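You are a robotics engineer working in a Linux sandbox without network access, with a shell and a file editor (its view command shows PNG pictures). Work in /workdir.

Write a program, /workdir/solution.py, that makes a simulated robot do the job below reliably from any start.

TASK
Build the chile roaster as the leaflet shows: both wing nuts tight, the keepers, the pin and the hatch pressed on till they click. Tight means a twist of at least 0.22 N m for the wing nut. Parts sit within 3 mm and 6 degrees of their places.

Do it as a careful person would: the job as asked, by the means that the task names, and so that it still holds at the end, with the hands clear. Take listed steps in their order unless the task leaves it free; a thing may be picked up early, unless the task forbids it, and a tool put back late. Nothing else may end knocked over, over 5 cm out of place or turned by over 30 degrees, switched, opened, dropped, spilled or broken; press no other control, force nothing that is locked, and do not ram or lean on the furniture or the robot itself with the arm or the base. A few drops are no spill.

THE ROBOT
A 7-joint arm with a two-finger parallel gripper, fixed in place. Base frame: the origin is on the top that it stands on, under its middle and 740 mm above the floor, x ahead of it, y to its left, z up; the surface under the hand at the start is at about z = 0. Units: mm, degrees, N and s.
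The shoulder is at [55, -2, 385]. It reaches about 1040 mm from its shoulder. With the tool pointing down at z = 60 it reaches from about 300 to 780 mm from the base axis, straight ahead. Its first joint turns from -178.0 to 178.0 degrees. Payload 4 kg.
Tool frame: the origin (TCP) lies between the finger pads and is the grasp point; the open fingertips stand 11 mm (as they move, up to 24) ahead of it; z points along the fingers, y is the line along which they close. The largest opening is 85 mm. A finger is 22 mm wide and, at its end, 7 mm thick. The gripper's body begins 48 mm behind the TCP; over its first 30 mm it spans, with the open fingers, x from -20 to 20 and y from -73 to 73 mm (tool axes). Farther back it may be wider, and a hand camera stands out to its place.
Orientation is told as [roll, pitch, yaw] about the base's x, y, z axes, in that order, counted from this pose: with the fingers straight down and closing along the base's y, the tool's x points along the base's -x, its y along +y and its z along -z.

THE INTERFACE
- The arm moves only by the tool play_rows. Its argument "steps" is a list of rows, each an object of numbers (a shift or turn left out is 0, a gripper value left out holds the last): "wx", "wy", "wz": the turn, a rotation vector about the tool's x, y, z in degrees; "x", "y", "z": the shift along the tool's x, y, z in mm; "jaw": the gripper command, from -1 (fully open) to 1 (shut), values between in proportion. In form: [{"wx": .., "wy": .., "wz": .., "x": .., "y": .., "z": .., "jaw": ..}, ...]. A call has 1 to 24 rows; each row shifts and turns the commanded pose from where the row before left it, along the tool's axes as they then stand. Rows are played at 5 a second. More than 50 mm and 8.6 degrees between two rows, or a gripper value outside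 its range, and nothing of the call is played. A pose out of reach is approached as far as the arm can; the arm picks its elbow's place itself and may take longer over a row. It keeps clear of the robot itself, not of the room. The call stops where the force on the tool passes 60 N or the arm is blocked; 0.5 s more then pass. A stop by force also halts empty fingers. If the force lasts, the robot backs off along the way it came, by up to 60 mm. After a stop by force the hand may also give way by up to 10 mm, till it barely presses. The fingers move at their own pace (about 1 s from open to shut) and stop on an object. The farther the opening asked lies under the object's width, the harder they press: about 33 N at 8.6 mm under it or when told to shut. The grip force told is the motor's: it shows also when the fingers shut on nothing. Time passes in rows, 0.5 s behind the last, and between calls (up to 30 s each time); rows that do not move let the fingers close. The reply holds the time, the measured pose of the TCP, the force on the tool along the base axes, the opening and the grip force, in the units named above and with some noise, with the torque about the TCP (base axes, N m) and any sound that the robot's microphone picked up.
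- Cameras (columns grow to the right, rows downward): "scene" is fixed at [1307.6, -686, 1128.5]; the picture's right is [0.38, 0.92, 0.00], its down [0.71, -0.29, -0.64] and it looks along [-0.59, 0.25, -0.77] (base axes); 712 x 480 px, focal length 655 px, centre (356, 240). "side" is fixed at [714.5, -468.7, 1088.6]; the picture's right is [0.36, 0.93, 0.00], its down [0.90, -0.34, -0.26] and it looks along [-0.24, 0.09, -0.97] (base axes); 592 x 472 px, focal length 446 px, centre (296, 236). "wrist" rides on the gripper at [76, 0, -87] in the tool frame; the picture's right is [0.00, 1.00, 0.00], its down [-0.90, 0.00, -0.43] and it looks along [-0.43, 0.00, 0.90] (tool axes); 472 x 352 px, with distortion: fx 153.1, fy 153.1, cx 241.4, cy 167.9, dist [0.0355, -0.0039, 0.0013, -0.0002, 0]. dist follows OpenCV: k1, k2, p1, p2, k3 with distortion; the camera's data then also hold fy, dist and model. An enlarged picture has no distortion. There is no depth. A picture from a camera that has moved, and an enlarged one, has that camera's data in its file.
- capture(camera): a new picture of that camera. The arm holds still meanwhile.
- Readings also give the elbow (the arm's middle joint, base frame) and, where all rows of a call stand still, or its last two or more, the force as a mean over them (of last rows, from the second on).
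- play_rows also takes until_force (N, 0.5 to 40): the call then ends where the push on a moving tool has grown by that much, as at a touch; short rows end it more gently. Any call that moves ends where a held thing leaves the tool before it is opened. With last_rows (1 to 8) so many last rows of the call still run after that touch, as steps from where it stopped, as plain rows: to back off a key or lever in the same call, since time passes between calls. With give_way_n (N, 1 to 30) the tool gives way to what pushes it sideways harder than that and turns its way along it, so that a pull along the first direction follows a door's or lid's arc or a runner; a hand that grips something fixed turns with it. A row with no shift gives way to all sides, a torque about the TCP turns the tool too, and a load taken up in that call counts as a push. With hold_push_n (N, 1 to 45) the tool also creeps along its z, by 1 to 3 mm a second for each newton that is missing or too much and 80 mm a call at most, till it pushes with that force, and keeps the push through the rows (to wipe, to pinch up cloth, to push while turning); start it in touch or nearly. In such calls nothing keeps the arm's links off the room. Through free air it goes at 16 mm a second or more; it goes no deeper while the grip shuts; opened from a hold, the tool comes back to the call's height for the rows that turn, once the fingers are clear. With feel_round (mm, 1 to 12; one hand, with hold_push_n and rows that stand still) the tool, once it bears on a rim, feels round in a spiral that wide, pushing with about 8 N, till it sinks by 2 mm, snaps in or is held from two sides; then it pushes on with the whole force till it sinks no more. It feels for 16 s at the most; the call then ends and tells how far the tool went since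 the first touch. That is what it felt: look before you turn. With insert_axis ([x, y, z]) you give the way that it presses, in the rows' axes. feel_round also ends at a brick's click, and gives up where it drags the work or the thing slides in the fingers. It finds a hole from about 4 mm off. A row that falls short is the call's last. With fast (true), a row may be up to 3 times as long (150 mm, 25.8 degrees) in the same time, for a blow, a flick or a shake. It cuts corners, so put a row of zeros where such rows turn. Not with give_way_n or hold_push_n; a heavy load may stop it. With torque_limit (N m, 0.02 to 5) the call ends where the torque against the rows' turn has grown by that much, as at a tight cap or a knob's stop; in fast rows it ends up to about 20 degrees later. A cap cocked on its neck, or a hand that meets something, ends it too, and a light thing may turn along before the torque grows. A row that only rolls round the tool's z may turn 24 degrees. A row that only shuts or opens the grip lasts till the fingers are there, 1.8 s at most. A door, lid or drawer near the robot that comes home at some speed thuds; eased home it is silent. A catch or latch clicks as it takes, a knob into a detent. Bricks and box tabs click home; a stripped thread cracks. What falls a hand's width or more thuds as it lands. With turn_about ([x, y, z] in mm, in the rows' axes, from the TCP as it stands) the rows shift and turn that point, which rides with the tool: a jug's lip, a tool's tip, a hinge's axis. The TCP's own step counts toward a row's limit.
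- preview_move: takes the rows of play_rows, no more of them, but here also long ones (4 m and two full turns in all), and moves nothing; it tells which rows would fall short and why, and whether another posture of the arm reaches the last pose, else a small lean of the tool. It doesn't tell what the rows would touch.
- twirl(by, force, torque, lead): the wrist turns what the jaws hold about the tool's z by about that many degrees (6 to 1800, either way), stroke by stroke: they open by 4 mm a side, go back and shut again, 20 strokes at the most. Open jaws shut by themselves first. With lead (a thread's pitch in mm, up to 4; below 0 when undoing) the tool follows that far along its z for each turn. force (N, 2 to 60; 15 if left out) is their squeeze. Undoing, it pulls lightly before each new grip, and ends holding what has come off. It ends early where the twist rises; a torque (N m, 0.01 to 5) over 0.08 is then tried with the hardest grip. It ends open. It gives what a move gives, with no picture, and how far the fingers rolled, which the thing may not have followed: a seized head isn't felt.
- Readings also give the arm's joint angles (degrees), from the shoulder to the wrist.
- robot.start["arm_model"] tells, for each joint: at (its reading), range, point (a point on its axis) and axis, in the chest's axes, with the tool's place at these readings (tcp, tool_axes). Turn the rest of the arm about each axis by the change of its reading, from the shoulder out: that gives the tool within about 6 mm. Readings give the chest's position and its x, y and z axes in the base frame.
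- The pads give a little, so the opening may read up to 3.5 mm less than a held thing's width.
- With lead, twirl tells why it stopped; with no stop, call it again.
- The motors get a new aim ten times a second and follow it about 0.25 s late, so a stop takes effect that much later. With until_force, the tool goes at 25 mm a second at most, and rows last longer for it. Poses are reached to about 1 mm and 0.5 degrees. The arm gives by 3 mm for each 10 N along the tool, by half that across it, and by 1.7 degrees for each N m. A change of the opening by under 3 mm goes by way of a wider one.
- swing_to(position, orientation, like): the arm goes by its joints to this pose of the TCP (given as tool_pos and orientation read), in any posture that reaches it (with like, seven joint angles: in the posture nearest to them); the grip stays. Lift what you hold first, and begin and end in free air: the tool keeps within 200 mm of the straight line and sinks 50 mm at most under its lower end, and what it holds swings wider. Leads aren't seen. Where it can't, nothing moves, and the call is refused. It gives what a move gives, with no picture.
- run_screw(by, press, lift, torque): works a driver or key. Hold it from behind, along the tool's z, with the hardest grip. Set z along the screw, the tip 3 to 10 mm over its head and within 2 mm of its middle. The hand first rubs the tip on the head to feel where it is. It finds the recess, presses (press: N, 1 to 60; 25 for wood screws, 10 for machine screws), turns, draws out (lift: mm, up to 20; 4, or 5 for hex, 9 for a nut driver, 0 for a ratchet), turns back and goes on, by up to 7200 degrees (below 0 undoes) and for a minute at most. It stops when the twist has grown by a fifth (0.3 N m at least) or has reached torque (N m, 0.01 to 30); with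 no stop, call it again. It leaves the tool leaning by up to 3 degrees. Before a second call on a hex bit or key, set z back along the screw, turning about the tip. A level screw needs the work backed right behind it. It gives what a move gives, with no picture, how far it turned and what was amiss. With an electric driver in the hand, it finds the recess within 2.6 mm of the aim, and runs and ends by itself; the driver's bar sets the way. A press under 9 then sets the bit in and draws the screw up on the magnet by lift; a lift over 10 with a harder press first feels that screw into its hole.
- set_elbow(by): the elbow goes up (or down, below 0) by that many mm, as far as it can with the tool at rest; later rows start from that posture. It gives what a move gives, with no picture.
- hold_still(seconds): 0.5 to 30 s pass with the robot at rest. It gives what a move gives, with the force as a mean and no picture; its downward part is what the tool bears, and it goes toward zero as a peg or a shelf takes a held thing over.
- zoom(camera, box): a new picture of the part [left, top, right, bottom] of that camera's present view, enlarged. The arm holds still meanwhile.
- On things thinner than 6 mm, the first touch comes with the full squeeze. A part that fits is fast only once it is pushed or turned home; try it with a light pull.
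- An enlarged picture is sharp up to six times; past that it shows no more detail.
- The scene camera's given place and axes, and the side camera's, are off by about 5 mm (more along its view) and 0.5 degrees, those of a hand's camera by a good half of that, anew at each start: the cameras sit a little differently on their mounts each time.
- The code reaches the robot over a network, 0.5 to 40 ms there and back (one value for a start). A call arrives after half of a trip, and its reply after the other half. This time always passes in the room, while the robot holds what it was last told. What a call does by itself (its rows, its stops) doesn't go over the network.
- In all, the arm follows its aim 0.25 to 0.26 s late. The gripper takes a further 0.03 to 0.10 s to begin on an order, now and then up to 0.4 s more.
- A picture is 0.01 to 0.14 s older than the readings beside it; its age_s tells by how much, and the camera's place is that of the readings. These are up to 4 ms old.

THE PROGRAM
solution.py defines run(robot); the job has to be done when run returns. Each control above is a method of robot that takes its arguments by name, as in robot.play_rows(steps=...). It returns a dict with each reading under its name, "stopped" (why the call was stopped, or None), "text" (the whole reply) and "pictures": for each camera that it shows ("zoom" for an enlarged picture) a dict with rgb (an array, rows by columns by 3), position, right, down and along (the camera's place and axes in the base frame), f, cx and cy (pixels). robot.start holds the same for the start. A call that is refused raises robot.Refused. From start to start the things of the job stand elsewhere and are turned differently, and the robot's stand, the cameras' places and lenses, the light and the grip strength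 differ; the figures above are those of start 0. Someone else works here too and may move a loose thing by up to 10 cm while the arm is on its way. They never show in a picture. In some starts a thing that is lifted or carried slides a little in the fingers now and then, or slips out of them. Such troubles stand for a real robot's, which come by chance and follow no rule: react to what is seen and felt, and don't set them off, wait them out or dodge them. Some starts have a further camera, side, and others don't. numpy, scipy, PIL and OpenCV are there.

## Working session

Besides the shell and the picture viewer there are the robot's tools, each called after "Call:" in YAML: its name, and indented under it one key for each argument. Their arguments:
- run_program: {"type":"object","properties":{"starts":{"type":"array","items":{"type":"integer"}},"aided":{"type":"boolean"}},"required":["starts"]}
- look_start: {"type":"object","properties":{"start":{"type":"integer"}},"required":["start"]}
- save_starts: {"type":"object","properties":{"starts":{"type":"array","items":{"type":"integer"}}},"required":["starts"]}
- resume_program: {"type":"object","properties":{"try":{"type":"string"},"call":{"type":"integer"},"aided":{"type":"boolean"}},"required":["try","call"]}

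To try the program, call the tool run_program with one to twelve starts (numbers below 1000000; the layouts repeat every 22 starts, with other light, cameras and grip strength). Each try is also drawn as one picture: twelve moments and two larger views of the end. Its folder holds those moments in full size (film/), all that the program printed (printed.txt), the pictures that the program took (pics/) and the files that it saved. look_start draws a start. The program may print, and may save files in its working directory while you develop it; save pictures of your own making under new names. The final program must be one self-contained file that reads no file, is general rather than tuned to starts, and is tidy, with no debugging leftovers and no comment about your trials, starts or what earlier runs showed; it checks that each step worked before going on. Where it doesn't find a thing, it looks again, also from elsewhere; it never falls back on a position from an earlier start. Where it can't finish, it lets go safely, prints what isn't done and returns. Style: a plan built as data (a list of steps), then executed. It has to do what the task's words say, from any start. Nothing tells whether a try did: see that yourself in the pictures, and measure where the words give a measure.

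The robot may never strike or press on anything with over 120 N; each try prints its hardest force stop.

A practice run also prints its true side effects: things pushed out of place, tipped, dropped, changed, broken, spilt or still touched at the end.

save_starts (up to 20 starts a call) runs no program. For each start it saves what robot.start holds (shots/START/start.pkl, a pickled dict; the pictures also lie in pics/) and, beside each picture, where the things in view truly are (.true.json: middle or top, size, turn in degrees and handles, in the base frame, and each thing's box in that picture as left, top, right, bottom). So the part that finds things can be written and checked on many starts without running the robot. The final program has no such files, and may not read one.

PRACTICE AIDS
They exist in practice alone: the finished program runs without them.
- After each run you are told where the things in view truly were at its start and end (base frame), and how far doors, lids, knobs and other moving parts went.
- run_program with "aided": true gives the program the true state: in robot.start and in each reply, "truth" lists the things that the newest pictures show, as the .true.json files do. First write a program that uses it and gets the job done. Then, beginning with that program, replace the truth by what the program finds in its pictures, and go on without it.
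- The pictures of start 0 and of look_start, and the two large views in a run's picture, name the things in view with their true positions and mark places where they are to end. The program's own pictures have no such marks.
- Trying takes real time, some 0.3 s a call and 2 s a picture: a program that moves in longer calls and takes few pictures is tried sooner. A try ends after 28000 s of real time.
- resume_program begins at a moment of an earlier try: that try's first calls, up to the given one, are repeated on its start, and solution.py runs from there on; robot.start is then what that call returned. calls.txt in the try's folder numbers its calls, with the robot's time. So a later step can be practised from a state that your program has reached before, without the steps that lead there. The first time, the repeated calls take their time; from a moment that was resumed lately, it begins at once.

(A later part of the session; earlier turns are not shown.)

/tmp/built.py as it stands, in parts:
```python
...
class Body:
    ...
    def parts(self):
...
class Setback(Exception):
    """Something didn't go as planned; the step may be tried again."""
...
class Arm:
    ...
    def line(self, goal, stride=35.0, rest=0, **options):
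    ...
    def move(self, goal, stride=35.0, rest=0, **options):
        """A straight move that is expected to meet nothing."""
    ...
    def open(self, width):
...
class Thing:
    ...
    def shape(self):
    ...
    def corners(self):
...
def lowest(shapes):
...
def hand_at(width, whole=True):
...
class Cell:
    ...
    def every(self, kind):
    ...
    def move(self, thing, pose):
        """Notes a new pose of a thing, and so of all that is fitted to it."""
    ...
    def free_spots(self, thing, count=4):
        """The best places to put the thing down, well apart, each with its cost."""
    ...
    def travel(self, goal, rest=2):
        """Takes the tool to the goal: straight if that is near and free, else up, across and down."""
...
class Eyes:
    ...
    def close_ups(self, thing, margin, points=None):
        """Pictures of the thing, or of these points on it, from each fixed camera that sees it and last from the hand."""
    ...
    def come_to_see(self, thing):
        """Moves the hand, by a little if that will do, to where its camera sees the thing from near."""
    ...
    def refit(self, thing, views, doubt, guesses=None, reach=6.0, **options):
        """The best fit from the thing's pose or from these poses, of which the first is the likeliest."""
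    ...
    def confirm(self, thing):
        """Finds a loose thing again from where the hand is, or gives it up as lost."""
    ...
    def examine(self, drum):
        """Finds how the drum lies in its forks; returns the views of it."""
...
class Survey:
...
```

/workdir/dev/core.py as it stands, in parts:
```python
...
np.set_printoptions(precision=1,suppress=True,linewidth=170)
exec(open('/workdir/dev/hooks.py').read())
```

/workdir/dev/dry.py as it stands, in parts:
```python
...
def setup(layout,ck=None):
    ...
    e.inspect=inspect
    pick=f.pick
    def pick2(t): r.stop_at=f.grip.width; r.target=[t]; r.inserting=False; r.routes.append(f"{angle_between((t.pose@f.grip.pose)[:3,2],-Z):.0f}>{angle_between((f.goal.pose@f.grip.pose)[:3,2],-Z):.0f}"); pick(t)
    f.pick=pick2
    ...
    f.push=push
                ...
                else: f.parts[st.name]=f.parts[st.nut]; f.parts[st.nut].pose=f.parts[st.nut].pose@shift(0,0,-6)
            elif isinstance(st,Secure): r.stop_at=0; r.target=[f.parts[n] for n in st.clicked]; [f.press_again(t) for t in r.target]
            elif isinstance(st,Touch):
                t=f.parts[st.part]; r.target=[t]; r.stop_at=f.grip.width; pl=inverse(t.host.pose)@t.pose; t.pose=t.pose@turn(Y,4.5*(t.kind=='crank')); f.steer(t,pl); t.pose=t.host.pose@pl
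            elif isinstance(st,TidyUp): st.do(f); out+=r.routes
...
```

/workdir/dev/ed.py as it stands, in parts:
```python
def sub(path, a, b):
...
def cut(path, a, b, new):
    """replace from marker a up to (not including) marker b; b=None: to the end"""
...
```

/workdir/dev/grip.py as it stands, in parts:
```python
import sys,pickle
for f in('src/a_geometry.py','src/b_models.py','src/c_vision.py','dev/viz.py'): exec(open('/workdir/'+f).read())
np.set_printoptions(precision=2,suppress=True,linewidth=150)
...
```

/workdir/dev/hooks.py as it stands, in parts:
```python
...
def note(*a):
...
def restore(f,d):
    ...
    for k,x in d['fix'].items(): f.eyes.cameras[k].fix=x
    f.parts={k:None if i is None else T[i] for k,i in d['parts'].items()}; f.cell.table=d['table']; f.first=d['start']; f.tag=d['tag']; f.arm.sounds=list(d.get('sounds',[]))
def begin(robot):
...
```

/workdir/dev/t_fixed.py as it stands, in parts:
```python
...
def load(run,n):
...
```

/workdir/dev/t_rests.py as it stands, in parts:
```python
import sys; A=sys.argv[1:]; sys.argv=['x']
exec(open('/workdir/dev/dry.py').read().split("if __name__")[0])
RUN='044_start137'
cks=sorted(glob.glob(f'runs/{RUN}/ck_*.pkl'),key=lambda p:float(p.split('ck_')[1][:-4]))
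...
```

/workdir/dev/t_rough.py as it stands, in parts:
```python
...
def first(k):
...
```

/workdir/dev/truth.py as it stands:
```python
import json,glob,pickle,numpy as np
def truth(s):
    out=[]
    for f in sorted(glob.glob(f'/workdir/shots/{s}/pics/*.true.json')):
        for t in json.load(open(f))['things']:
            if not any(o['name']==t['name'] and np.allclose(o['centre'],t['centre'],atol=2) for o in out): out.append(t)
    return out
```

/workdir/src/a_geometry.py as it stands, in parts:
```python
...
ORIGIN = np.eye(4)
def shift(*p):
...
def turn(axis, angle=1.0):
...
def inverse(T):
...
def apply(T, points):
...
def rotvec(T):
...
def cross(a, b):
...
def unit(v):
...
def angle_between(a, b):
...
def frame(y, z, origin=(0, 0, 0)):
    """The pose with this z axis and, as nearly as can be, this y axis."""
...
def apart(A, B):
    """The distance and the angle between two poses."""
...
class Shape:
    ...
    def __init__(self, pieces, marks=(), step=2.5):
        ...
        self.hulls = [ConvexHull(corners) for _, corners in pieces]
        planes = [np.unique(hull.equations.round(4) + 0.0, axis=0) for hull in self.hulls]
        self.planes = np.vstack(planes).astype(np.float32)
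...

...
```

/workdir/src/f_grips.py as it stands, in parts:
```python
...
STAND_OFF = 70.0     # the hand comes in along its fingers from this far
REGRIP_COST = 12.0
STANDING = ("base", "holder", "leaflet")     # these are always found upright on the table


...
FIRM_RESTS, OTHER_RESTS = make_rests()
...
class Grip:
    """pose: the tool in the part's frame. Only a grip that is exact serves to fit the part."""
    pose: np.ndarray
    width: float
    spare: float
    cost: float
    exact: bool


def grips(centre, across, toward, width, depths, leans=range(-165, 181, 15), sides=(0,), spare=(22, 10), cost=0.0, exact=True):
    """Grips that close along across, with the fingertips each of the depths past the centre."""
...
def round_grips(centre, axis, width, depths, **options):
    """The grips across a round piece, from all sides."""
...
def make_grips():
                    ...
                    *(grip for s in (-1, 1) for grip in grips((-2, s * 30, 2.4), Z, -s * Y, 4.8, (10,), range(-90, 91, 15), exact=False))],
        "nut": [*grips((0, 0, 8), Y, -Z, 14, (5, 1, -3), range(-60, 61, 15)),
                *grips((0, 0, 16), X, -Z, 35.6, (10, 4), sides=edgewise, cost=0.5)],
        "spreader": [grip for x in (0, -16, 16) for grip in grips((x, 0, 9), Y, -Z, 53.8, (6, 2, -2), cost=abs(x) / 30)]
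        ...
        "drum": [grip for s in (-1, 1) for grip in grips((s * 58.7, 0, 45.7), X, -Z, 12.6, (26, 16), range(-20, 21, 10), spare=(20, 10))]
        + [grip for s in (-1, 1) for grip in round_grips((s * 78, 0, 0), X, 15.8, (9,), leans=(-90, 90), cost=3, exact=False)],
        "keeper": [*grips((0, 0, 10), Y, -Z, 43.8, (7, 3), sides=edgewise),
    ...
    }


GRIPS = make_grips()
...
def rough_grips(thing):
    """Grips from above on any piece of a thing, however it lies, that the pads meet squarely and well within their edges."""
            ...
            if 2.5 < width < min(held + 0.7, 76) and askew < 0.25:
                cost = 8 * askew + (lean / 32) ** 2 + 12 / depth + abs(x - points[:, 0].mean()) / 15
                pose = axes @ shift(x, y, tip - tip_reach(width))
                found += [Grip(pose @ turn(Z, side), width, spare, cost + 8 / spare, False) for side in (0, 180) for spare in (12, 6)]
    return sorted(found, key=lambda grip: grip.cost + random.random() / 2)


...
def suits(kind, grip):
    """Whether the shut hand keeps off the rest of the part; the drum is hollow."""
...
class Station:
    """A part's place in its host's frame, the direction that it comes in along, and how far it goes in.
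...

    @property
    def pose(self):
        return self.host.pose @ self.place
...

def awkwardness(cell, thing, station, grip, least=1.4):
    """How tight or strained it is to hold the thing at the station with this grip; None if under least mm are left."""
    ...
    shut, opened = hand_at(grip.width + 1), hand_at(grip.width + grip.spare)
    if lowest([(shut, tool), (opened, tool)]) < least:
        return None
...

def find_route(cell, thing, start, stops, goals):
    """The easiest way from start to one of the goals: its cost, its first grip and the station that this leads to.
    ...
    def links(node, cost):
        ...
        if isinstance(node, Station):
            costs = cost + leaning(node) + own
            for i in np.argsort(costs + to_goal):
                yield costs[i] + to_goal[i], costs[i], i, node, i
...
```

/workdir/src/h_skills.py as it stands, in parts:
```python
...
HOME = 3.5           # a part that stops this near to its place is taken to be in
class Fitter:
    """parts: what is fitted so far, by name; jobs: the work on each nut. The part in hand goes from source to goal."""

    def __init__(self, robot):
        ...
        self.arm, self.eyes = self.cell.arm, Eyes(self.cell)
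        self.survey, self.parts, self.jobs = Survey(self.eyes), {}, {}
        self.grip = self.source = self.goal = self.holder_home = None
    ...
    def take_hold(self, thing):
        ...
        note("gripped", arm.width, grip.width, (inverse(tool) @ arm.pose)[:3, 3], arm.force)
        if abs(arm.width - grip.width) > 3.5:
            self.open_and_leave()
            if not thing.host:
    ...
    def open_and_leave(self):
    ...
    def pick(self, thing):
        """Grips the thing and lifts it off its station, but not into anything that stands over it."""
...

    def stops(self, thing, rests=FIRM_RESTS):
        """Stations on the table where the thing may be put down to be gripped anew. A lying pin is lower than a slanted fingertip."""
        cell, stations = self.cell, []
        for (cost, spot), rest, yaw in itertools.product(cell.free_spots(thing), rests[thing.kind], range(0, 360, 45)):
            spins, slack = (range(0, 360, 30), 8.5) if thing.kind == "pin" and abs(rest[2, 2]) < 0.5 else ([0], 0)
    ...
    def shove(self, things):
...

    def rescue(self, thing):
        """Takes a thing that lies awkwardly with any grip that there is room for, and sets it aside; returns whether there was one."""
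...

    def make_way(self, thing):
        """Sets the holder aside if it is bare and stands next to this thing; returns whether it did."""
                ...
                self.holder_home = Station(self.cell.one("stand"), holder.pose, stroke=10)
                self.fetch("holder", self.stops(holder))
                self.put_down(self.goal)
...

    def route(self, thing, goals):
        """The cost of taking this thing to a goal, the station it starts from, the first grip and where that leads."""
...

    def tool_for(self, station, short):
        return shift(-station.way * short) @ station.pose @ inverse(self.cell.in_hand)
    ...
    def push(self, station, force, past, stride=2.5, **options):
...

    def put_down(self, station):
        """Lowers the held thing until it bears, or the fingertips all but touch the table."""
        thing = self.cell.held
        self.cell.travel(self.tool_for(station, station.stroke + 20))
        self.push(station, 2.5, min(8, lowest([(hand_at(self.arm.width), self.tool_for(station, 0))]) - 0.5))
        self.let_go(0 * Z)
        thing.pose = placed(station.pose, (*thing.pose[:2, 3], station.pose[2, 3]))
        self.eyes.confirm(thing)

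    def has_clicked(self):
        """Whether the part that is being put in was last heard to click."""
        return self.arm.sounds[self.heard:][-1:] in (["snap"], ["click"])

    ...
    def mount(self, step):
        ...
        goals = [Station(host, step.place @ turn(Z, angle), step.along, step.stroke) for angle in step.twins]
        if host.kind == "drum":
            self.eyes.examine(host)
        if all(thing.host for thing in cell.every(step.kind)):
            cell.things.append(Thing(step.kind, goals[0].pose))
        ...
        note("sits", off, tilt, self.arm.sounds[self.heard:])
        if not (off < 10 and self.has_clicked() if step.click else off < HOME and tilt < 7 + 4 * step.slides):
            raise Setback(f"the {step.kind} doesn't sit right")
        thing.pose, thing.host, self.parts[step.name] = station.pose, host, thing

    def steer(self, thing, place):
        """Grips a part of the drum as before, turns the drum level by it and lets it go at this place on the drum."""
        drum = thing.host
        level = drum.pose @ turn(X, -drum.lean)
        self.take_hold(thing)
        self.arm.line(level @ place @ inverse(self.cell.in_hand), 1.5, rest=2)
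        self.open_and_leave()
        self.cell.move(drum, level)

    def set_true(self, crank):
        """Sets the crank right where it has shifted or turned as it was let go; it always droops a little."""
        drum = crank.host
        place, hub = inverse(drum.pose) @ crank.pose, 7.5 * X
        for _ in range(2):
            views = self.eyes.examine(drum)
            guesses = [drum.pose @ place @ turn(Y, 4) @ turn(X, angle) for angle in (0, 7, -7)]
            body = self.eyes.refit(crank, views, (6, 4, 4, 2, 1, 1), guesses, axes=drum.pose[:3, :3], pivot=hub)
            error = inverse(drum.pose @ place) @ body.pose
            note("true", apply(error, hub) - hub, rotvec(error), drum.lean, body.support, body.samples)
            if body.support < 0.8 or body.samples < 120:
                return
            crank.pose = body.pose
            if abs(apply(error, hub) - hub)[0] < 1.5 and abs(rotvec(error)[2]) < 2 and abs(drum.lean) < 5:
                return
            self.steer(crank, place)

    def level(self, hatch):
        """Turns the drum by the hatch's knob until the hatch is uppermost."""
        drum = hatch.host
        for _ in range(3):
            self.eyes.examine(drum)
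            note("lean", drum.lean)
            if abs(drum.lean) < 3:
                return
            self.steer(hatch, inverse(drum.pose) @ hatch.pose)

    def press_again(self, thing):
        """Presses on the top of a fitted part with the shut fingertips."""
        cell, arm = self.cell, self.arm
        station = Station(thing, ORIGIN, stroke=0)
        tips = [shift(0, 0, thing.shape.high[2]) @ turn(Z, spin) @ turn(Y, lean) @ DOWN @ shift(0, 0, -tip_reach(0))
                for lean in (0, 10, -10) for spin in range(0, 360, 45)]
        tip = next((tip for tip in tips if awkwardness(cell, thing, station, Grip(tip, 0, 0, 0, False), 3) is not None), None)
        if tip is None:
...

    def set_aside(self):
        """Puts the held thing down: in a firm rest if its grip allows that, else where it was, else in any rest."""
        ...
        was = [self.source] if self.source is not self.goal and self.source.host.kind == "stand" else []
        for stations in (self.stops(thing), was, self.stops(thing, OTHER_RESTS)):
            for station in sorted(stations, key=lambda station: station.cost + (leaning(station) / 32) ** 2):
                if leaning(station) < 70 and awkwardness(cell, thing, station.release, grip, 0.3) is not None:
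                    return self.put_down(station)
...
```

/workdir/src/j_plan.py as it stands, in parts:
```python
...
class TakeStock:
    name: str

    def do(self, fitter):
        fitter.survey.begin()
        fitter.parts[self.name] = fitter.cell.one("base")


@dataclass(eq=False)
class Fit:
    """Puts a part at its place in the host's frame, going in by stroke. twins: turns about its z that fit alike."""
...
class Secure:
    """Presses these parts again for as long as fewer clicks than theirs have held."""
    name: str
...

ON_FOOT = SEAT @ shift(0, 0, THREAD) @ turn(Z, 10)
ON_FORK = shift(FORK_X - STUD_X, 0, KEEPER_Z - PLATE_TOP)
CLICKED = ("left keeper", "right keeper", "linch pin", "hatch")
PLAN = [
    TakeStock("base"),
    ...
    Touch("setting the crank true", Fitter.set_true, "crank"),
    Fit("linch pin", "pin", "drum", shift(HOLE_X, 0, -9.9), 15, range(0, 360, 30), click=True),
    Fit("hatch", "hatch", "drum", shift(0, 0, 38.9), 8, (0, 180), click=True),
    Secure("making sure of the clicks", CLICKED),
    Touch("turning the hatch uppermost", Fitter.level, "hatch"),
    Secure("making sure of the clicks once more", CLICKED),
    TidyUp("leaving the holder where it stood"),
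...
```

```bash
cd /workdir; cp -r src /tmp/src_044; cat > /tmp/e1.py <<'EOF'
import sys; sys.path.insert(0,'dev')
from ed import *
G='src/f_grips.py'; H='src/h_skills.py'; A='src/a_geometry.py'; P='src/j_plan.py'
sub(A,'''        planes = [np.unique(hull''','''        self.centre = np.average([hull.points.mean(0) for hull in self.hulls], 0, [hull.volume for hull in self.hulls])
        planes = [np.unique(hull''')
sub(G,'''REGRIP_COST = 12.0
''','''REGRIP_COST = 12.0
STEEPEST = 66        # the hand leans by no more than this over the table
''')
sub(G,'''    """pose: the tool in the part's frame. Only a grip that is exact serves to fit the part."""
    pose: np.ndarray
    width: float
    spare: float
    cost: float
    exact: bool
''','''    """pose: the tool in the part's frame. Only an exact grip serves to fit the part. graze: mm less to keep off the table."""
    pose: np.ndarray
    width: float
    spare: float
    cost: float
    exact: bool = False
    graze: float = 0.0
''')
sub(G,'''(5, 1, -3), range(-60, 61, 15)),
''','''(5, 1), range(-60, 61, 15)),
                *grips((0, 0, 18), Y, -Z, 3.2, (4,), range(-15, 16, 15), cost=2),
                *grips((0, 0, 18), Y, -Z, 3.2, (5,), range(-45, 46, 15), (-9, 9), exact=False),
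''')
sub(G,'''found += [Grip(pose @ turn(Z, side), width, spare, cost + 8 / spare, False) for side in (0, 180) for spare in (12, 6)]
    return sorted(found, key=lambda grip: grip.cost + random.random() / 2)
''','''found += [Grip(pose @ turn(Z, side), width, spare, cost + 8 / spare) for side in (0, 180) for spare in (12, 6)]
    return sorted(found, key=lambda grip: grip.cost + random.random())[:600]


def grazing_grips(nut):
    """Grips across the wings of a nut on its side, with one fingertip on the table to catch the low wing."""
    wings, axis = nut.pose[:3, 0], nut.pose[:3, 2] * (1, 1, 0)
    for slope, up, side in itertools.product((WSLOPE,), (18, 23), (1, -1)):
        across = wings * (1, 1, slope)
        fingers = cross(across, axis)
        tool = frame(side * across, -np.sign(fingers[2]) * fingers, apply(nut.pose, up * Z))
        tool = tool @ shift(0, 0, lowest([(hand_at(35), tool)]) + 1)
        yield Grip(inverse(nut.pose) @ tool, 35, 10, up / 10 + random.random(), graze=3)


WSLOPE = 0.5


def makeshift_grips(thing):
    return list(grazing_grips(thing)) if thing.kind == "nut" and abs(thing.pose[2, 2]) < 0.25 else rough_grips(thing)
''')
cut(G,'''    @property
    def release(self):''','''def awkwardness''','''    def release(self, shape, grip):
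        """Where a part is let go on the table: tipped on its edge if the hand would lean too far. None if it would fall over."""
        place, fingers = self.place, (self.place @ grip.pose)[:3, 2]
        if angle_between(fingers, -Z) > STEEPEST:
            place = turn(unit(cross(fingers, -Z)), angle_between(fingers, -Z) - STEEPEST + 4) @ place
            edge = shape.corners[apply(place, shape.corners)[:, 2].argmin()]
            place = shift(apply(self.place, edge) - apply(place, edge)) @ place
            weight = apply(place, shape.centre) - apply(place, edge)
            if apply(place, edge)[2] > 2.5 or -weight @ unit(fingers * (1, 1, 0)) < 0.2 * weight[2]:
                return None
        return replace(self, place=shift(self.slack * Z) @ place)


''')
sub(G,'''if lowest([(shut, tool), (opened, tool)]) < least:''','''if lowest([(shut, tool), (opened, tool)]) < least - grip.graze:''')
s=open(G).read(); s=s[:s.index('def find_route')]+'''def find_route(cell, thing, start, stops, goals, makeshift=False):
    """The easiest way from start to one of the goals: its cost, its first grip and the station that this leads to.

    The search runs over grips and stations in turn; what a link really costs is worked out when its turn comes.
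    A makeshift way may be longer, begin with any grip that there is room for, and let the thing tip into its rests.
    """
    family = GRIPS[thing.kind] + (makeshift_grips(thing) if makeshift else [])
    fingers, own = np.array([grip.pose[:3, 2] for grip in family]), np.array([grip.cost for grip in family])
    order, queue, done = itertools.count(), [], {start}

    @functools.cache
    def leaning(station, tipping=False):
        lean = np.degrees(np.arccos(np.clip(-fingers @ station.pose[2, :3], -1, 1)))
        limit = 135 if tipping else 92 if station in goals or station.host.kind != "stand" else STEEPEST
        return np.where(lean < limit, (lean / 32) ** 2 + station.cost, np.inf)

    def links(node, cost):
        """The links that lead on from a station or a grip's number, the most promising first."""
        if isinstance(node, Station):
            costs = (cost + leaning(node) + own)[:None if node is start else len(GRIPS[thing.kind])]
            for i in np.argsort(costs + to_goal[:len(costs)]):
                yield costs[i] + to_goal[i], costs[i], i, node, i
        else:
            costs = [(cost + leaning(goal)[node], goal) for goal in goals * family[node].exact]
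            costs += [(cost + REGRIP_COST + leaning(stop, makeshift)[node], stop) for stop in stops]
            for total, station in sorted(costs, key=lambda link: link[0]):
                yield total, total, station, station if station in goals else station.release(thing.shape, family[node]), node

    def offer(source, path):
        link = next(source, None)
        if link is not None and link[0] < (8 if makeshift else 4) * REGRIP_COST:
            heapq.heappush(queue, (link[0], next(order), *link[1:], path, source))

    to_goal = np.min([leaning(goal) for goal in goals], 0) + [0 if grip.exact else np.inf for grip in family]
    to_goal = np.minimum(to_goal, REGRIP_COST)
    offer(links(start, 0.0), ())
    best = (np.inf,)
    for tries in range(60000):
        if not queue or queue[0][0] > best[0] - tries / 120:
            break
        total, _, cost, node, station, i, path, source = heapq.heappop(queue)
        if source is not None:
            offer(source, path)
            is_new = station and node not in done and suits(thing.kind, family[i])
            extra = awkwardness(cell, thing, station, family[i]) if is_new else None
            if extra is not None and node in goals:
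                best = min(best, (cost + extra, next(order), family[path[0]], (*path, node)[1]))
            elif extra is not None:
                heapq.heappush(queue, (total + extra, next(order), cost + extra, node, station, i, path, None))
        elif node not in done:
            done.add(node)
            offer(links(node, cost), (*path, node))
    DBG.append(tries)
    if best[0] == np.inf:
        raise Setback(f"no grip leads the {thing.kind} to its place")
    return best[0], *best[2:]
'''
open(G,'w').write(s)
sub(H,'if abs(arm.width - grip.width) > 3.5:\n            self.open_and_leave()','if arm.is_empty or abs(arm.width - grip.width) > 3.5:\n            self.open_and_leave()')
cut(H,'    def rescue(self','    def make_way','')
cut(H,'    def route(self','    def tool_for','''    def routes(self, things, goals, makeshift):
        """For each thing that can be taken to a goal: the cost, the first grip, where that leads, the start and the thing."""
        for thing in things:
            source = Station(self.cell.one("stand"), thing.pose, stroke=6)
            if apart(thing.pose, goals[0].pose)[0] < goals[0].stroke:
                source = replace(goals[0], place=inverse(goals[0].host.pose) @ thing.pose)
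            with contextlib.suppress(Setback):
                yield *find_route(self.cell, thing, source, self.stops(thing), goals, makeshift), source, thing

    def fetch(self, kind, goals):
        """Takes the handiest loose part of this kind, with a grip that suits one of the goals."""
        loose = [thing for thing in self.cell.every(kind) if not thing.host]
        if not loose:
            raise Setback(f"no {kind} is found")
        loose = [thing for thing in loose if apart(thing.pose, goals[0].pose)[0] < 60] or loose
        for _ in range(5):
            routes = list(self.routes(loose, goals, False)) or list(self.routes(loose, goals, True))
            if not routes:
                break
            _, self.grip, self.goal, self.source, thing = min(routes, key=lambda route: route[0])
            note("route", kind, _, "lean", angle_between((thing.pose @ self.grip.pose)[:3, 2], -Z), angle_between((self.goal.pose @ self.grip.pose)[:3, 2], -Z), self.grip.width, self.grip.spare, self.goal in goals, thing.pose[2, :3], self.goal.pose[2, :3])
            self.pick(thing)
            if self.goal in goals:
                return thing
            self.put_down(self.goal)
            loose = [thing]
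        self.shove(loose)
        raise Setback(f"no grip leads the {kind} to its place")

''')
cut(H,'    def put_down(self','    def has_clicked','''    def put_down(self, station):
        """Lowers the held thing until it bears, or the fingertips all but touch the table."""
        thing = self.cell.held
        release = replace(station, slack=0).release(thing.shape, self.grip) or station
        self.cell.travel(self.tool_for(release, station.stroke + 20))
        self.push(release, 2.5, min(8, lowest([(hand_at(self.arm.width), self.tool_for(release, 0))]) - 0.5))
        self.let_go(0 * Z)
        thing.pose = shift((thing.pose - release.pose)[:3, 3] * (1, 1, 0)) @ station.pose
        self.eyes.confirm(thing)

''')
sub(H,'''if leaning(station) < 70 and awkwardness(cell, thing, station.release, grip, 0.3) is not None:''','''if leaning(station) < STEEPEST and awkwardness(cell, thing, station.release(thing.shape, grip), grip, 0.3) is not None:''')
sub(H,'Grip(tip, 0, 0, 0, False)','Grip(tip, 0, 0, 0)')
EOF
python /tmp/e1.py; cat dev/ed.py; sed -i 's/try: out.append(.%.0f.%f.route(t,goals)\[0\])/try: out.append(rt(f,t,goals))/' dev/t_rests.py
python - <<'EOF'
s=open('/workdir/dev/t_rests.py').read()
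s=s.replace("RUN='044","""def rt(f,t,goals):
    for m in (False,True):
        for cost,g,st,src,_ in f.routes([t],goals,m):
            return '%s%.0f/%.0f>%.0f/w%.0f'%('m'*m,cost,angle_between((t.pose@g.pose)[:3,2],-Z),angle_between((st.pose@g.pose)[:3,2],-Z),g.width)
    return '--%d'%DBG[-1]
RUN='044""")
open('/workdir/dev/t_rests.py','w').write(s)
EOF
(timeout 550 python dev/t_rests.py nut upright keeper crank > /tmp/r1.txt 2>&1 &) ; timeout 550 python dev/t_rests.py drum spreader hatch pin > /tmp/r2.txt 2>&1; sleep 1; cat /tmp/r1.txt /tmp/r2.txt
```

```text
def sub(path, a, b):
    path='/workdir/'+path
    s=open(path).read(); assert a in s,(path,a); open(path,'w').write(s.replace(a,b,1))
def cut(path, a, b, new):
    """replace from marker a up to (not including) marker b; b=None: to the end"""
    path='/workdir/'+path
    s=open(path).read(); i=s.index(a); j=len(s) if b is None else s.index(b,i+1); open(path,'w').write(s[:i]+new+s[j:])
upright [0.0, 0.0, 1.0] 0/0>0/w6 0/0>0/w6 0/0>0/w6 0/15>15/w6 2s
upright [1.0, 0.0, 0.0] 45/0>0/w5 28/60>33/w5 33/60>33/w5 28/45>47/w5 16s
upright [0.0, -0.97, -0.25] 6/60>45/w6 27/0>0/w6 27/0>0/w6 27/0>0/w6 5s
upright [0.0, 0.97, -0.25] 24/0>0/w6 23/0>0/w6 24/0>0/w6 24/0>0/w6 5s
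upright [-0.91, 0.0, -0.42] m30/25>90/w34 m30/25>90/w34 m30/30>85/w62 m31/30>90/w17 41s
nut [0.0, 0.0, 1.0] 1/0>0/w14 1/0>0/w14 1/0>0/w14 1/0>0/w14 1s
nut [-0.31, -0.95, -0.02] m26/9>91/w35 m26/9>91/w35 --286 m26/9>91/w35 2s
nut [0.31, -0.95, -0.02] --220 m27/9>91/w35 m26/9>91/w35 m26/9>91/w35 2s
nut [0.0, -1.0, 0.0] 23/60>30/w36 m25/0>90/w36 m25/0>90/w36 m25/0>90/w36 4s
nut [0.0, 0.0, -1.0] --1066 --1109 --1061 --1114 28s
keeper [0.0, 0.0, 1.0] 1/0>0/w44 1/0>0/w44 1/0>0/w44 1/0>0/w44 1s
keeper [0.0, 0.0, -1.0] m31/0>90/w44 m30/15>78/w44 m30/0>90/w44 m45/0>0/w44 70s
keeper [-1.0, 0.0, 0.0] 20/0>0/w17 20/0>0/w17 7/30>60/w44 8/30>60/w44 3s
keeper [0.0, -1.0, 0.0] m23/0>90/w16 m21/15>75/w17 m20/15>75/w15 20/30>60/w15 60s
crank [0.0, -1.0, 0.04] 33/30>61/w18 m39/30>100/w56 m48/30>62/w18 m39/30>100/w56 88s
crank [0.0, 1.0, 0.04] 32/30>61/w18 46/2>2/w15 46/2>2/w15 46/2>2/w18 21s
crank [0.98, 0.0, 0.21] 5/33>45/w18 6/33>45/w18 21/8>8/w18 6/33>45/w18 9s
crank [0.0, 0.0, 1.0] 1/15>15/w22 1/15>15/w22 1/15>15/w22 1/15>15/w22 2s
crank [1.0, 0.0, 0.0] 10/30>60/w18 8/45>52/w18 21/0>12/w18 11/30>60/w18 18s
spreader [0.0, 0.0, 1.0] 1/0>0/w54 1/0>0/w54 1/0>0/w54 1/0>0/w54 3s
spreader [0.0, 0.0, -1.0] m57/30>90/w54 m57/30>90/w54 m57/30>90/w54 m57/30>90/w54 69s
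spreader [0.0, -1.0, 0.0] m29/15>90/w16 m29/15>90/w16 m29/15>90/w16 m29/15>90/w16 76s
drum [0.0, 0.0, 1.0] 0/0>0/w13 0/0>0/w13 0/0>0/w13 0/0>0/w13 2s
drum [0.0, 0.0, -1.0] --640 --640 --640 --640 17s
drum [0.0, 0.87, 0.5] m30/15>15/w71 2/40>20/w13 2/40>20/w13 3/40>20/w13 8s
drum [0.0, 0.87, -0.5] --640 --640 --640 --640 18s
drum [0.0, -0.87, 0.5] 3/40>20/w13 m31/15>15/w71 m32/15>15/w71 3/40>20/w13 20s
drum [0.0, -0.87, -0.5] m34/15>52/w71 m34/15>52/w71 m34/15>52/w71 m34/15>52/w71 38s
pin [-1.0, 0.0, 0.0] 22/0>0/w14 21/0>0/w14 8/30>60/w14 9/30>60/w14 9s
```

```bash
cd /workdir; cat /tmp/r1.txt | tail -3; cat /tmp/r2.txt | tail -6; ps aux | grep t_rests | head; grep -n "def release" -A14 src/f_grips.py
```

```text
crank [0.98, 0.0, 0.21] 5/33>45/w18 6/33>45/w18 21/8>8/w18 6/33>45/w18 9s
crank [0.0, 0.0, 1.0] 1/15>15/w22 1/15>15/w22 1/15>15/w22 1/15>15/w22 2s
crank [1.0, 0.0, 0.0] 10/30>60/w18 8/45>52/w18 21/0>12/w18 11/30>60/w18 18s
drum [0.0, 0.0, -1.0] --640 --640 --640 --640 17s
drum [0.0, 0.87, 0.5] m30/15>15/w71 2/40>20/w13 2/40>20/w13 3/40>20/w13 8s
drum [0.0, 0.87, -0.5] --640 --640 --640 --640 18s
drum [0.0, -0.87, 0.5] 3/40>20/w13 m31/15>15/w71 m32/15>15/w71 3/40>20/w13 20s
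drum [0.0, -0.87, -0.5] m34/15>52/w71 m34/15>52/w71 m34/15>52/w71 m34/15>52/w71 38s
pin [-1.0, 0.0, 0.0] 22/0>0/w14 21/0>0/w14 8/30>60/w14 9/30>60/w14 9s
agent    12554  0.0  0.0   4320  2648 ?        S    07:34   0:00 grep t_rests
171:    def release(self, shape, grip):
172-        """Where a part is let go on the table: tipped on its edge if the hand would lean too far. None if it would fall over."""
173-        place, fingers = self.place, (self.place @ grip.pose)[:3, 2]
174-        if angle_between(fingers, -Z) > STEEPEST:
175-            place = turn(unit(cross(fingers, -Z)), angle_between(fingers, -Z) - STEEPEST + 4) @ place
176-            edge = shape.corners[apply(place, shape.corners)[:, 2].argmin()]
177-            place = shift(apply(self.place, edge) - apply(place, edge)) @ place
178-            weight = apply(place, shape.centre) - apply(place, edge)
179-            if apply(place, edge)[2] > 2.5 or -weight @ unit(fingers * (1, 1, 0)) < 0.2 * weight[2]:
180-                return None
181-        return replace(self, place=shift(self.slack * Z) @ place)
182-
183-
184-def awkwardness(cell, thing, station, grip, least=1.4):
185-    """How tight or strained it is to hold the thing at the station with this grip; None if under least mm are left."""
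```

```bash
cd /workdir; cat > /tmp/e2.py <<'EOF'
import sys; sys.path.insert(0,'dev')
from ed import *
G='src/f_grips.py'; H='src/h_skills.py'; A='src/a_geometry.py'; P='src/j_plan.py'
sub(G,'round_grips((s * 78, 0, 0), X, 15.8, (9,), leans=(-90, 90), cost=3, exact=False)','round_grips((s * 85.5, 0, 0), X, 15.8, (9,), leans=(-90, 90), cost=6, exact=False)')
sub(G,'cost = 8 * askew + (lean','cost = 6 + 8 * askew + (lean')
sub(G,'''    return list(grazing_grips(thing)) if thing.kind == "nut" and abs(thing.pose[2, 2]) < 0.25 else rough_grips(thing)
''','''    if thing.kind == "nut" and abs(thing.pose[2, 2]) < 0.25:
        return list(grazing_grips(thing))
    return [] if thing.kind == "drum" else rough_grips(thing)
''')
sub(G,'''(lean / 32) ** 2 + station.cost, np.inf)''','''(lean / 32) ** 2 + 5 * tipping * (lean > STEEPEST) + station.cost, np.inf)''')
sub(G,'''            costs = (cost + leaning(node) + own)[:None if node is start else len(GRIPS[thing.kind])]
            for i in np.argsort(costs + to_goal[:len(costs)]):''','''            costs = cost + leaning(node) + own
            for i in np.argsort(costs + to_goal):''')
sub(H,'''    def stops(self, thing, rests=FIRM_RESTS):''','''    def stops(self, thing, rests):''')
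sub(H,'''itertools.product(cell.free_spots(thing), rests[thing.kind], range(0, 360, 45))''','''itertools.product(cell.free_spots(thing), rests, range(0, 360, 45))''')
sub(H,'self.fetch("holder", self.stops(holder))','self.fetch("holder", self.stops(holder, [ORIGIN]))')
sub(H,'''            with contextlib.suppress(Setback):
                yield *find_route(self.cell, thing, source, self.stops(thing), goals, makeshift), source, thing
''','''            as_it_lies = [shift(-thing.middle * (1, 1, 0)) @ thing.pose] * bool(makeshift and lowest([(thing.shape, thing.pose)]) < 1)
            stops = self.stops(thing, FIRM_RESTS[thing.kind] + as_it_lies)
            with contextlib.suppress(Setback):
                yield *find_route(self.cell, thing, source, stops, goals, makeshift), source, thing
''')
sub(H,'for stations in (self.stops(thing), was, self.stops(thing, OTHER_RESTS)):','for stations in (self.stops(thing, FIRM_RESTS[thing.kind]), was, self.stops(thing, OTHER_RESTS[thing.kind])):')
# drum handling
sub(H,'''        if host.kind == "drum":
            self.eyes.examine(host)
        if all(''','''        if host.kind == "drum":
            self.level(host, 6)
        if all(''')
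sub(H,'''        if not (off < 10 and self.has_clicked() if step.click else''','''        if not (off < 10 and self.has_clicked() if step.click else''')
sub(H,'''        """Whether the part that is being put in was last heard to click."""
        return self.arm.sounds[self.heard:][-1:] in (["snap"], ["click"])''','''        """Whether a click was heard since the part began to go in."""
        return any(sound != "pop" for sound in self.arm.sounds[self.heard:])''')
cut(H,'    def steer(self','    def press_again','''    def steer(self, thing, place):
        """Grips the drum or a part of it, turns the drum level by it and lets it go at this place on the drum, if a grip allows."""
        cell, drum = self.cell, self.parts["drum"]
        level = drum.pose @ turn(X, -drum.lean)
        start, goal = (Station(thing, inverse(thing.pose) @ pose, stroke=0) for pose in (thing.pose, level @ place))
        try:
            self.grip = find_route(cell, thing, start, [], [goal])[1]
        except Setback:
            return False
        self.take_hold(thing)
        self.arm.line(level @ place @ inverse(cell.in_hand), 1.5, rest=2)
        self.open_and_leave()
        cell.move(drum, level)
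        return True

    def set_true(self, crank):
        """Sets the crank right where it has shifted or turned as it was let go; it always droops a little."""
        eyes, drum = self.eyes, crank.host
        place, hub = inverse(drum.pose) @ crank.pose, 7.5 * X
        for _ in range(3):
            views = eyes.examine(drum)
            eyes.come_to_see(crank)
            guesses = [drum.pose @ place @ turn(Y, 4) @ turn(X, angle) for angle in (0, 7, -7)]
            body = eyes.refit(crank, views + eyes.close_ups(crank, 12), (6, 4, 4, 2, 1, 1), guesses, axes=drum.pose[:3, :3], pivot=hub)
            error = inverse(drum.pose @ place) @ body.pose
            note("true", apply(error, hub) - hub, rotvec(error), drum.lean, body.support, body.samples)
            if body.support < 0.7:
                return
            crank.pose = body.pose
            if abs(apply(error, hub) - hub)[0] < 1.5 and abs(rotvec(error)[2]) < 2 and abs(drum.lean) < 5 or not self.steer(crank, place):
                return

    def level(self, handle, within=3):
        """Turns the drum by this handle, itself or a part of it, until its opening is uppermost."""
        drum = self.parts["drum"]
        self.eyes.examine(drum)
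        for _ in range(3):
            note("lean", drum.lean)
            if abs(drum.lean) < within or not self.steer(handle, inverse(drum.pose) @ handle.pose):
                return
            self.eyes.examine(drum)

''')
sub(P,'''    Fit("linch pin", "pin", "drum", shift(HOLE_X, 0, -9.9), 15, range(0, 360, 30), click=True),
''','''    Secure("making sure of the keepers", CLICKED[:2]),
    Fit("linch pin", "pin", "drum", shift(HOLE_X, 0, -9.9), 15, range(0, 360, 30), click=True),
    Secure("making sure of the keepers and the pin", CLICKED[:3]),
''')
EOF
python /tmp/e2.py; grep -h "HEARD" runs/04*_start*/log.txt | awk '{print $4}' | sort | uniq -c; for r in runs/04*_start*; do grep -q "heard: pop" $r/log.txt && echo $r $(grep -h "HEARD\|SETBACK\|CHECKP" $r/log.txt | grep -B2 -A2 "heard: pop" | cut -c1-40 | tr '\n' '|'); done
```

```text
      4 pop
      1 pop,
     98 snap
      5 thud
runs/041_start123 1250 CHECKPOINT crank 1250.5 cpu 157 rss|1353 CHECKPOINT linch pin 1352.7 cpu 177|1362 HEARD heard: pop|1399 HEARD heard: snap|1404 CHECKPOINT hatch 1404.2 cpu 184 rss|
runs/042_start111 1256 CHECKPOINT left keeper 1256.3 cpu 1|1290 HEARD heard: snap|1292 HEARD heard: pop|1295 SETBACK left keeper the keeper does|1299 CHECKPOINT left keeper 1299 cpu 192|1313 HEARD heard: snap|1315 HEARD heard: pop|1322 HEARD heard: snap|1328 CHECKPOINT right keeper 1327.5 cpu |
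runs/042_start92 1529 SETBACK hatch the hatch doesn't sit|1529 CHECKPOINT hatch 1528.8 cpu 198 rss|1548 HEARD heard: pop, pop|1555 HEARD heard: snap|1564 CHECKPOINT leaving the holder where|
runs/044_start141 1614 CHECKPOINT linch pin 1614.1 cpu 212|1662 HEARD heard: snap|1664 HEARD heard: pop|1670 SETBACK linch pin the pin doesn't s|1674 CHECKPOINT linch pin 1674.1 cpu 226|
```

```bash
cd /workdir; cat > /tmp/e3.py <<'EOF'
import sys; sys.path.insert(0,'dev')
from ed import *
G='src/f_grips.py'; H='src/h_skills.py'; A='src/a_geometry.py'; P='src/j_plan.py'
sub(H,'''        """Whether a click was heard since the part began to go in."""
        return any(sound != "pop" for sound in self.arm.sounds[self.heard:])''','''        """Whether the part that is being put in was last heard to click."""
        return self.arm.sounds[self.heard:][-1:] in (["snap"], ["click"])''')
sub(H,'''        if not (off < 10 and self.has_clicked() if step.click else off < HOME and tilt < 7 + 4 * step.slides):
            raise Setback(f"the {step.kind} doesn't sit right")
        thing.pose, thing.host, self.parts[step.name] = station.pose, host, thing
''','''        if not (off < HOME and tilt < 7 + 4 * step.slides or off < 10 and self.has_clicked()):
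            raise Setback(f"the {step.kind} doesn't sit right")
        thing.pose, thing.host, self.parts[step.name] = station.pose, host, thing
        self.clicked += [thing] * step.click
''')
sub(H,'''self.survey, self.parts, self.jobs = Survey(self.eyes), {}, {}''','''self.survey, self.parts, self.clicked, self.jobs = Survey(self.eyes), {}, [], {}''')
sub(H,'''    """parts: what is fitted so far, by name; jobs: the work on each nut. The part in hand goes from source to goal."""''','''    """parts: what is fitted so far, by name; clicked: those held by a catch; jobs: the work on each nut.

    The part in hand goes from source to goal.
    """''')
sub(H,'''    def set_aside(self):''','''    def secure(self):
        """Presses the parts that have clicked again while one is heard to have come loose; returns whether all hold."""
        def all_hold():
            return len(self.arm.sounds) - 2 * self.arm.sounds.count("pop") >= len(self.clicked)

        for thing in self.clicked:
            if not all_hold():
                self.press_again(thing)
        return all_hold()

    def set_aside(self):''')
sub(P,'''    def do(self, fitter):
        fitter.mount(self)
''','''    def do(self, fitter):
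        fitter.secure()
        fitter.mount(self)
''')
cut(P,'''    """Presses these parts again for as long''','''ON_FOOT =''','''    name: str

    def do(self, fitter):
        if not fitter.secure():
            raise Setback("a part that came loose doesn't click again")
        fitter.parts[self.name] = None


''')
sub(P,'''CLICKED = ("left keeper", "right keeper", "linch pin", "hatch")
''','')
sub(P,'''    Secure("making sure of the keepers", CLICKED[:2]),
''','')
sub(P,'''    Secure("making sure of the keepers and the pin", CLICKED[:3]),
''','')
sub(P,'Secure("making sure of the clicks", CLICKED)','Secure("making sure of the clicks")')
sub(P,'Secure("making sure of the clicks once more", CLICKED)','Secure("making sure of the clicks once more")')
sub('dev/hooks.py',"f.arm.sounds=list(d.get('sounds',[]))","f.arm.sounds=list(d.get('sounds',[])); f.clicked=[f.parts[n] for n in ('left keeper','right keeper','linch pin','hatch') if n in f.parts]")
sub('dev/dry.py',"r.target=[f.parts[n] for n in st.clicked]","r.target=list(f.clicked)")
sub('dev/dry.py',"t.pose=t.pose@turn(Y,4.5*(t.kind=='crank')); f.steer(t,pl); t.pose=t.host.pose@pl","t.pose=t.pose@turn(Y,4.5*(t.kind=='crank')); out.append('steer%d'%f.steer(t,pl)); t.pose=t.host.pose@pl")
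sub('dev/dry.py',"    pick=f.pick\n","    th=f.take_hold\n    def th2(t): r.stop_at=f.grip.width; r.target=[t]; th(t)\n    f.take_hold=th2\n    pick=f.pick\n")
EOF
python /tmp/e3.py; cat dev/solution_dev.py; cat dev/core.py; cat > dev/t_level.py <<'EOF'
import sys; A=sys.argv[1:]; sys.argv=['x']
exec(open('/workdir/dev/dry.py').read().split("if __name__")[0])
LOG[0]=open('/dev/null','w')
for RUN in A:
    cks=sorted(glob.glob(f'runs/{RUN}/ck_*.pkl'),key=lambda p:float(p.split('ck_')[1][:-4]))
    tags={}
    for p in cks: tags.setdefault(pickle.load(open(p,'rb'))['tag'],p)
    out=[]
    for name,h in (('crank','drum'),('setting the crank true','crank'),('linch pin','drum'),('hatch','drum'),('turning the hatch uppermost','hatch')):
        if name not in tags: continue
        res=''
        for lean in (-13,13):
            r,f=setup(5,tags[name]); c=f.cell; d=f.parts['drum']; c.move(d,d.pose@turn(X,lean-d.lean)); t=f.parts[h]
            try: ok=f.steer(t,inverse(d.pose)@t.pose); res+=' %s/w%.0f/%.0f'%(ok,f.grip.width,angle_between((t.pose@f.grip.pose)[:3,2],-Z)) if ok else ' NO'
            except Setback as e: res+=' '+str(e)
            res+=''.join(r.warn)
        out.append(name[:7]+res)
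    print(RUN,*out,sep=' | ',flush=True)
EOF
(python dev/t_level.py 044_start145 044_start137 044_start141 043_start132 043_start133 > /tmp/l1.txt 2>&1 &); python dev/t_level.py 044_start139 044_start143 044_start148 044_start168 043_start134 043_start136 ; sleep 5; cat /tmp/l1.txt
```

```text
exec(open('/workdir/dev/core.py').read())
keep_views=lambda v:None
import os; os.environ['OMP_NUM_THREADS']='1'; os.environ['OPENBLAS_NUM_THREADS']='1'
import resource,glob,pickle,sys,time
sys.path.insert(0,'/workdir/dev')
for _f in sorted(glob.glob('/workdir/src/*.py')): exec(compile(open(_f).read(),_f,'exec'))
exec(open('/workdir/dev/viz.py').read())
np.set_printoptions(precision=1,suppress=True,linewidth=170)
exec(open('/workdir/dev/hooks.py').read())
044_start139 | crank True/w13/10 True/w13/10 | setting True/w22/0 True/w22/0 | linch p True/w13/10 True/w13/10 | hatch True/w13/10 True/w13/10 | turning True/w20/0 True/w20/0
044_start143 | crank True/w13/10 True/w13/10 | setting True/w22/0 True/w22/0 | linch p True/w13/10 True/w13/10 | hatch True/w13/10 True/w13/10 | turning True/w20/0 True/w20/0
044_start148 | crank True/w13/10 True/w13/10 | setting True/w22/0 True/w22/0 | linch p True/w13/10 True/w13/10 | hatch True/w13/10 True/w13/10 | turning True/w20/0 True/w20/0
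044_start168 | crank True/w13/10 True/w13/10 | setting True/w22/0 True/w22/0 | linch p True/w13/10 True/w13/10 | hatch True/w13/10 True/w13/10 | turning True/w20/0 True/w20/0
043_start134 | crank True/w13/10 True/w13/10 | setting True/w22/0 True/w22/0 | linch p True/w13/10 True/w13/10 | hatch True/w13/10 True/w13/10 | turning True/w20/0 True/w20/0
043_start136 | crank True/w13/10 True/w13/10 | setting True/w22/0 True/w22/0 | linch p True/w13/10 True/w13/10 | hatch True/w13/10 True/w13/10 | turning True/w20/0 True/w20/0
044_start145 | crank True/w13/10 True/w13/10
044_start137 | crank True/w13/10 True/w13/10 | setting True/w22/0 True/w22/0 | linch p True/w13/10 True/w13/10 | hatch True/w13/10 True/w13/10 | turning True/w20/0 True/w20/0
044_start141 | crank True/w13/10 True/w13/10 | setting True/w22/0 True/w22/0 | linch p True/w13/10 True/w13/10
043_start132 | crank True/w13/10 True/w13/10 | setting True/w22/0 True/w22/0 | linch p True/w13/10 True/w13/10 | hatch True/w13/10 True/w13/10 | turning True/w20/0 True/w20/0
043_start133 | crank True/w13/10 True/w13/10 | setting True/w22/0 True/w22/0 | linch p True/w13/10 True/w13/10 | hatch True/w13/10 True/w13/10 | turning True/w20/0 True/w20/0
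```

```bash
cd /workdir; cat > dev/t_c145.py <<'EOF'
import sys; A=sys.argv[1:]; sys.argv=['x']
exec(open('/workdir/dev/dry.py').read().split("if __name__")[0])
LOG[0]=open('/dev/null','w')
step=[s for s in PLAN if s.name=='crank'][0]
for RUN in A:
    cks=sorted(glob.glob(f'runs/{RUN}/ck_*.pkl'),key=lambda p:float(p.split('ck_')[1][:-4]))
    ck=[p for p in cks if pickle.load(open(p,'rb'))['tag']=='crank']
    if not ck: continue
    out=[]
    for lean in (-9,-6,-3,0,3,6,9):
        r,f=setup(5,ck[0]); c=f.cell; d=f.parts['drum']; c.move(d,d.pose@turn(X,lean-d.lean)); t=c.one('crank')
        g=Station(d,step.place,step.along,step.stroke)
        ok=[x for x in GRIPS['crank'] if x.exact and (g.pose@x.pose)[2,2]<0.03 and suits('crank',x) and awkwardness(c,t,g,x) is not None]
        out.append(len(ok))
    print(RUN,g.pose[:3,3],g.way,out,flush=True)
EOF
(python dev/t_c145.py 044_start145 044_start137 044_start141 043_start132 043_start133 044_start139 > /tmp/l1.txt 2>&1 &); python dev/t_c145.py 044_start143 044_start148 044_start168 043_start134 043_start136 043_start147 043_start149; sleep 3; cat /tmp/l1.txt
```

```text
044_start143 [289.2 389.2 109.9] [1. 0. 0.] [136, 118, 106, 114, 122, 122, 146]
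044_start148 [369.4 380.4 110. ] [ 1. -0.  0.] [171, 185, 199, 204, 207, 224, 234]
044_start168 [323.1 386.1 109.9] [1. 0. 0.] [120, 128, 112, 116, 118, 119, 152]
043_start134 [281.7 416.7 110.1] [ 1.  0. -0.] [106, 108, 116, 106, 128, 139, 138]
043_start136 [380.  304.  110.2] [ 1.   0.1 -0. ] [88, 92, 98, 96, 99, 117, 126]
043_start147 [444.9 194.1 109.8] [1.  0.1 0. ] [166, 152, 114, 112, 98, 94, 102]
043_start149 [388.6 326.6 109.9] [1. 0. 0.] [190, 162, 180, 192, 186, 181, 179]
044_start145 [438.5  20.8 109.8] [ 0.7 -0.7  0. ] [42, 44, 66, 72, 105, 107, 116]
044_start137 [285.2 379.6 110. ] [ 1.   0.1 -0. ] [138, 132, 128, 124, 128, 145, 126]
044_start141 [128.5 424.9 109.8] [0.6 0.8 0. ] [62, 54, 68, 68, 72, 76, 92]
043_start132 [ 553.2 -271.1  109.7] [-1.  -0.1  0. ] [58, 62, 60, 60, 48, 44, 58]
043_start133 [371.3 267.3 110. ] [ 1.   0.2 -0. ] [152, 128, 135, 126, 108, 110, 108]
044_start139 [431.2  40.  110.1] [ 0.8 -0.6 -0. ] [78, 70, 78, 76, 92, 109, 116]
```

```bash
cd /workdir; cat > dev/t_c145b.py <<'EOF'
import sys; A=sys.argv[1:]; sys.argv=['x']
exec(open('/workdir/dev/dry.py').read().split("if __name__")[0])
LOG[0]=open('/dev/null','w')
step=[s for s in PLAN if s.name=='crank'][0]
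RUN='044_start145'
cks=sorted(glob.glob(f'runs/{RUN}/ck_*.pkl'),key=lambda p:float(p.split('ck_')[1][:-4]))
ck=[p for p in cks if pickle.load(open(p,'rb'))['tag']=='crank']
for lean in map(float,A):
    r,f=setup(5,ck[0]); c=f.cell; d=f.parts['drum']; l0=d.lean; c.move(d,d.pose@turn(X,lean-d.lean)); t=c.one('crank')
    g=Station(d,step.place,step.along,step.stroke)
    ok=[x for x in GRIPS['crank'] if x.exact and (g.pose@x.pose)[2,2]<0.03 and suits('crank',x) and awkwardness(c,t,g,x) is not None]
    print(l0,lean,t.pose[2,:3],t.middle,collections.Counter((round(x.width),tuple((x.pose[:3,2]).round(1))) for x in ok).most_common(5))
    for m in (False,True):
        t0=time.time()
        print('  ',m,[(round(cost),round(angle_between((t.pose@gr.pose)[:3,2],-Z)),gr.width,st is g,st.pose[2,:3]) for cost,gr,st,src,_ in f.routes([t],[g],m)],DBG[-1],round(time.time()-t0),flush=True)
EOF
(python dev/t_c145b.py -8 -5.5 > /tmp/l1.txt 2>&1 &); python dev/t_c145b.py 0 -3; sleep 25; cat /tmp/l1.txt | cut -c1-330
```

```text
-0.06176892377092279 0.0 [1. 0. 0.] [468.7 272.9  23.1] [((18, (np.float64(-0.0), np.float64(-0.0), np.float64(-1.0))), 12), ((22, (np.float64(-0.3), np.float64(-0.0), np.float64(-1.0))), 8), ((22, (np.float64(-0.0), np.float64(-0.0), np.float64(-1.0))), 8), ((22, (np.float64(-0.0), np.float64(0.5), np.float64(-0.9))), 8), ((18, (np.float64(-0.9), np.float64(-0.3), np.float64(-0.4))), 8)]
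   False [(6, 30, 18.4, True, array([-0., -0.,  1.]))] 118 0
   True [(6, 30, 18.4, True, array([-0., -0.,  1.]))] 118 4
-0.06176892377092279 -3.0 [1. 0. 0.] [468.7 272.9  23.1] [((18, (np.float64(-0.7), np.float64(-0.0), np.float64(-0.7))), 12), ((18, (np.float64(-0.0), np.float64(-0.0), np.float64(-1.0))), 12), ((22, (np.float64(-0.3), np.float64(-0.0), np.float64(-1.0))), 8), ((22, (np.float64(-0.0), np.float64(-0.0), np.float64(-1.0))), 8), ((22, (np.float64(-0.0), np.float64(0.5), np.float64(-0.9))), 8)]
   False [(20, 0, 18.4, False, array([1. , 0. , 0.2]))] 18920 13
   True [(20, 0, 18.4, False, array([1. , 0. , 0.2]))] 35237 24
-0.06176892377092279 -8.0 [1. 0. 0.] [468.7 272.9  23.1] [((18, (np.float64(-0.0), np.float64(0.9), np.float64(-0.5))), 12), ((22, (np.float64(-0.0), np.float64(0.5), np.float64(-0.9))), 8), ((18, (np.float64(0.3), np.float64(0.8), np.float64(-0.5))), 8), ((22, (np.float64(-0.0), np.float64(-0.0), np.float64(-1.0))), 4), ((22, (
   False [] 59999 28
   True [] 59999 32
```

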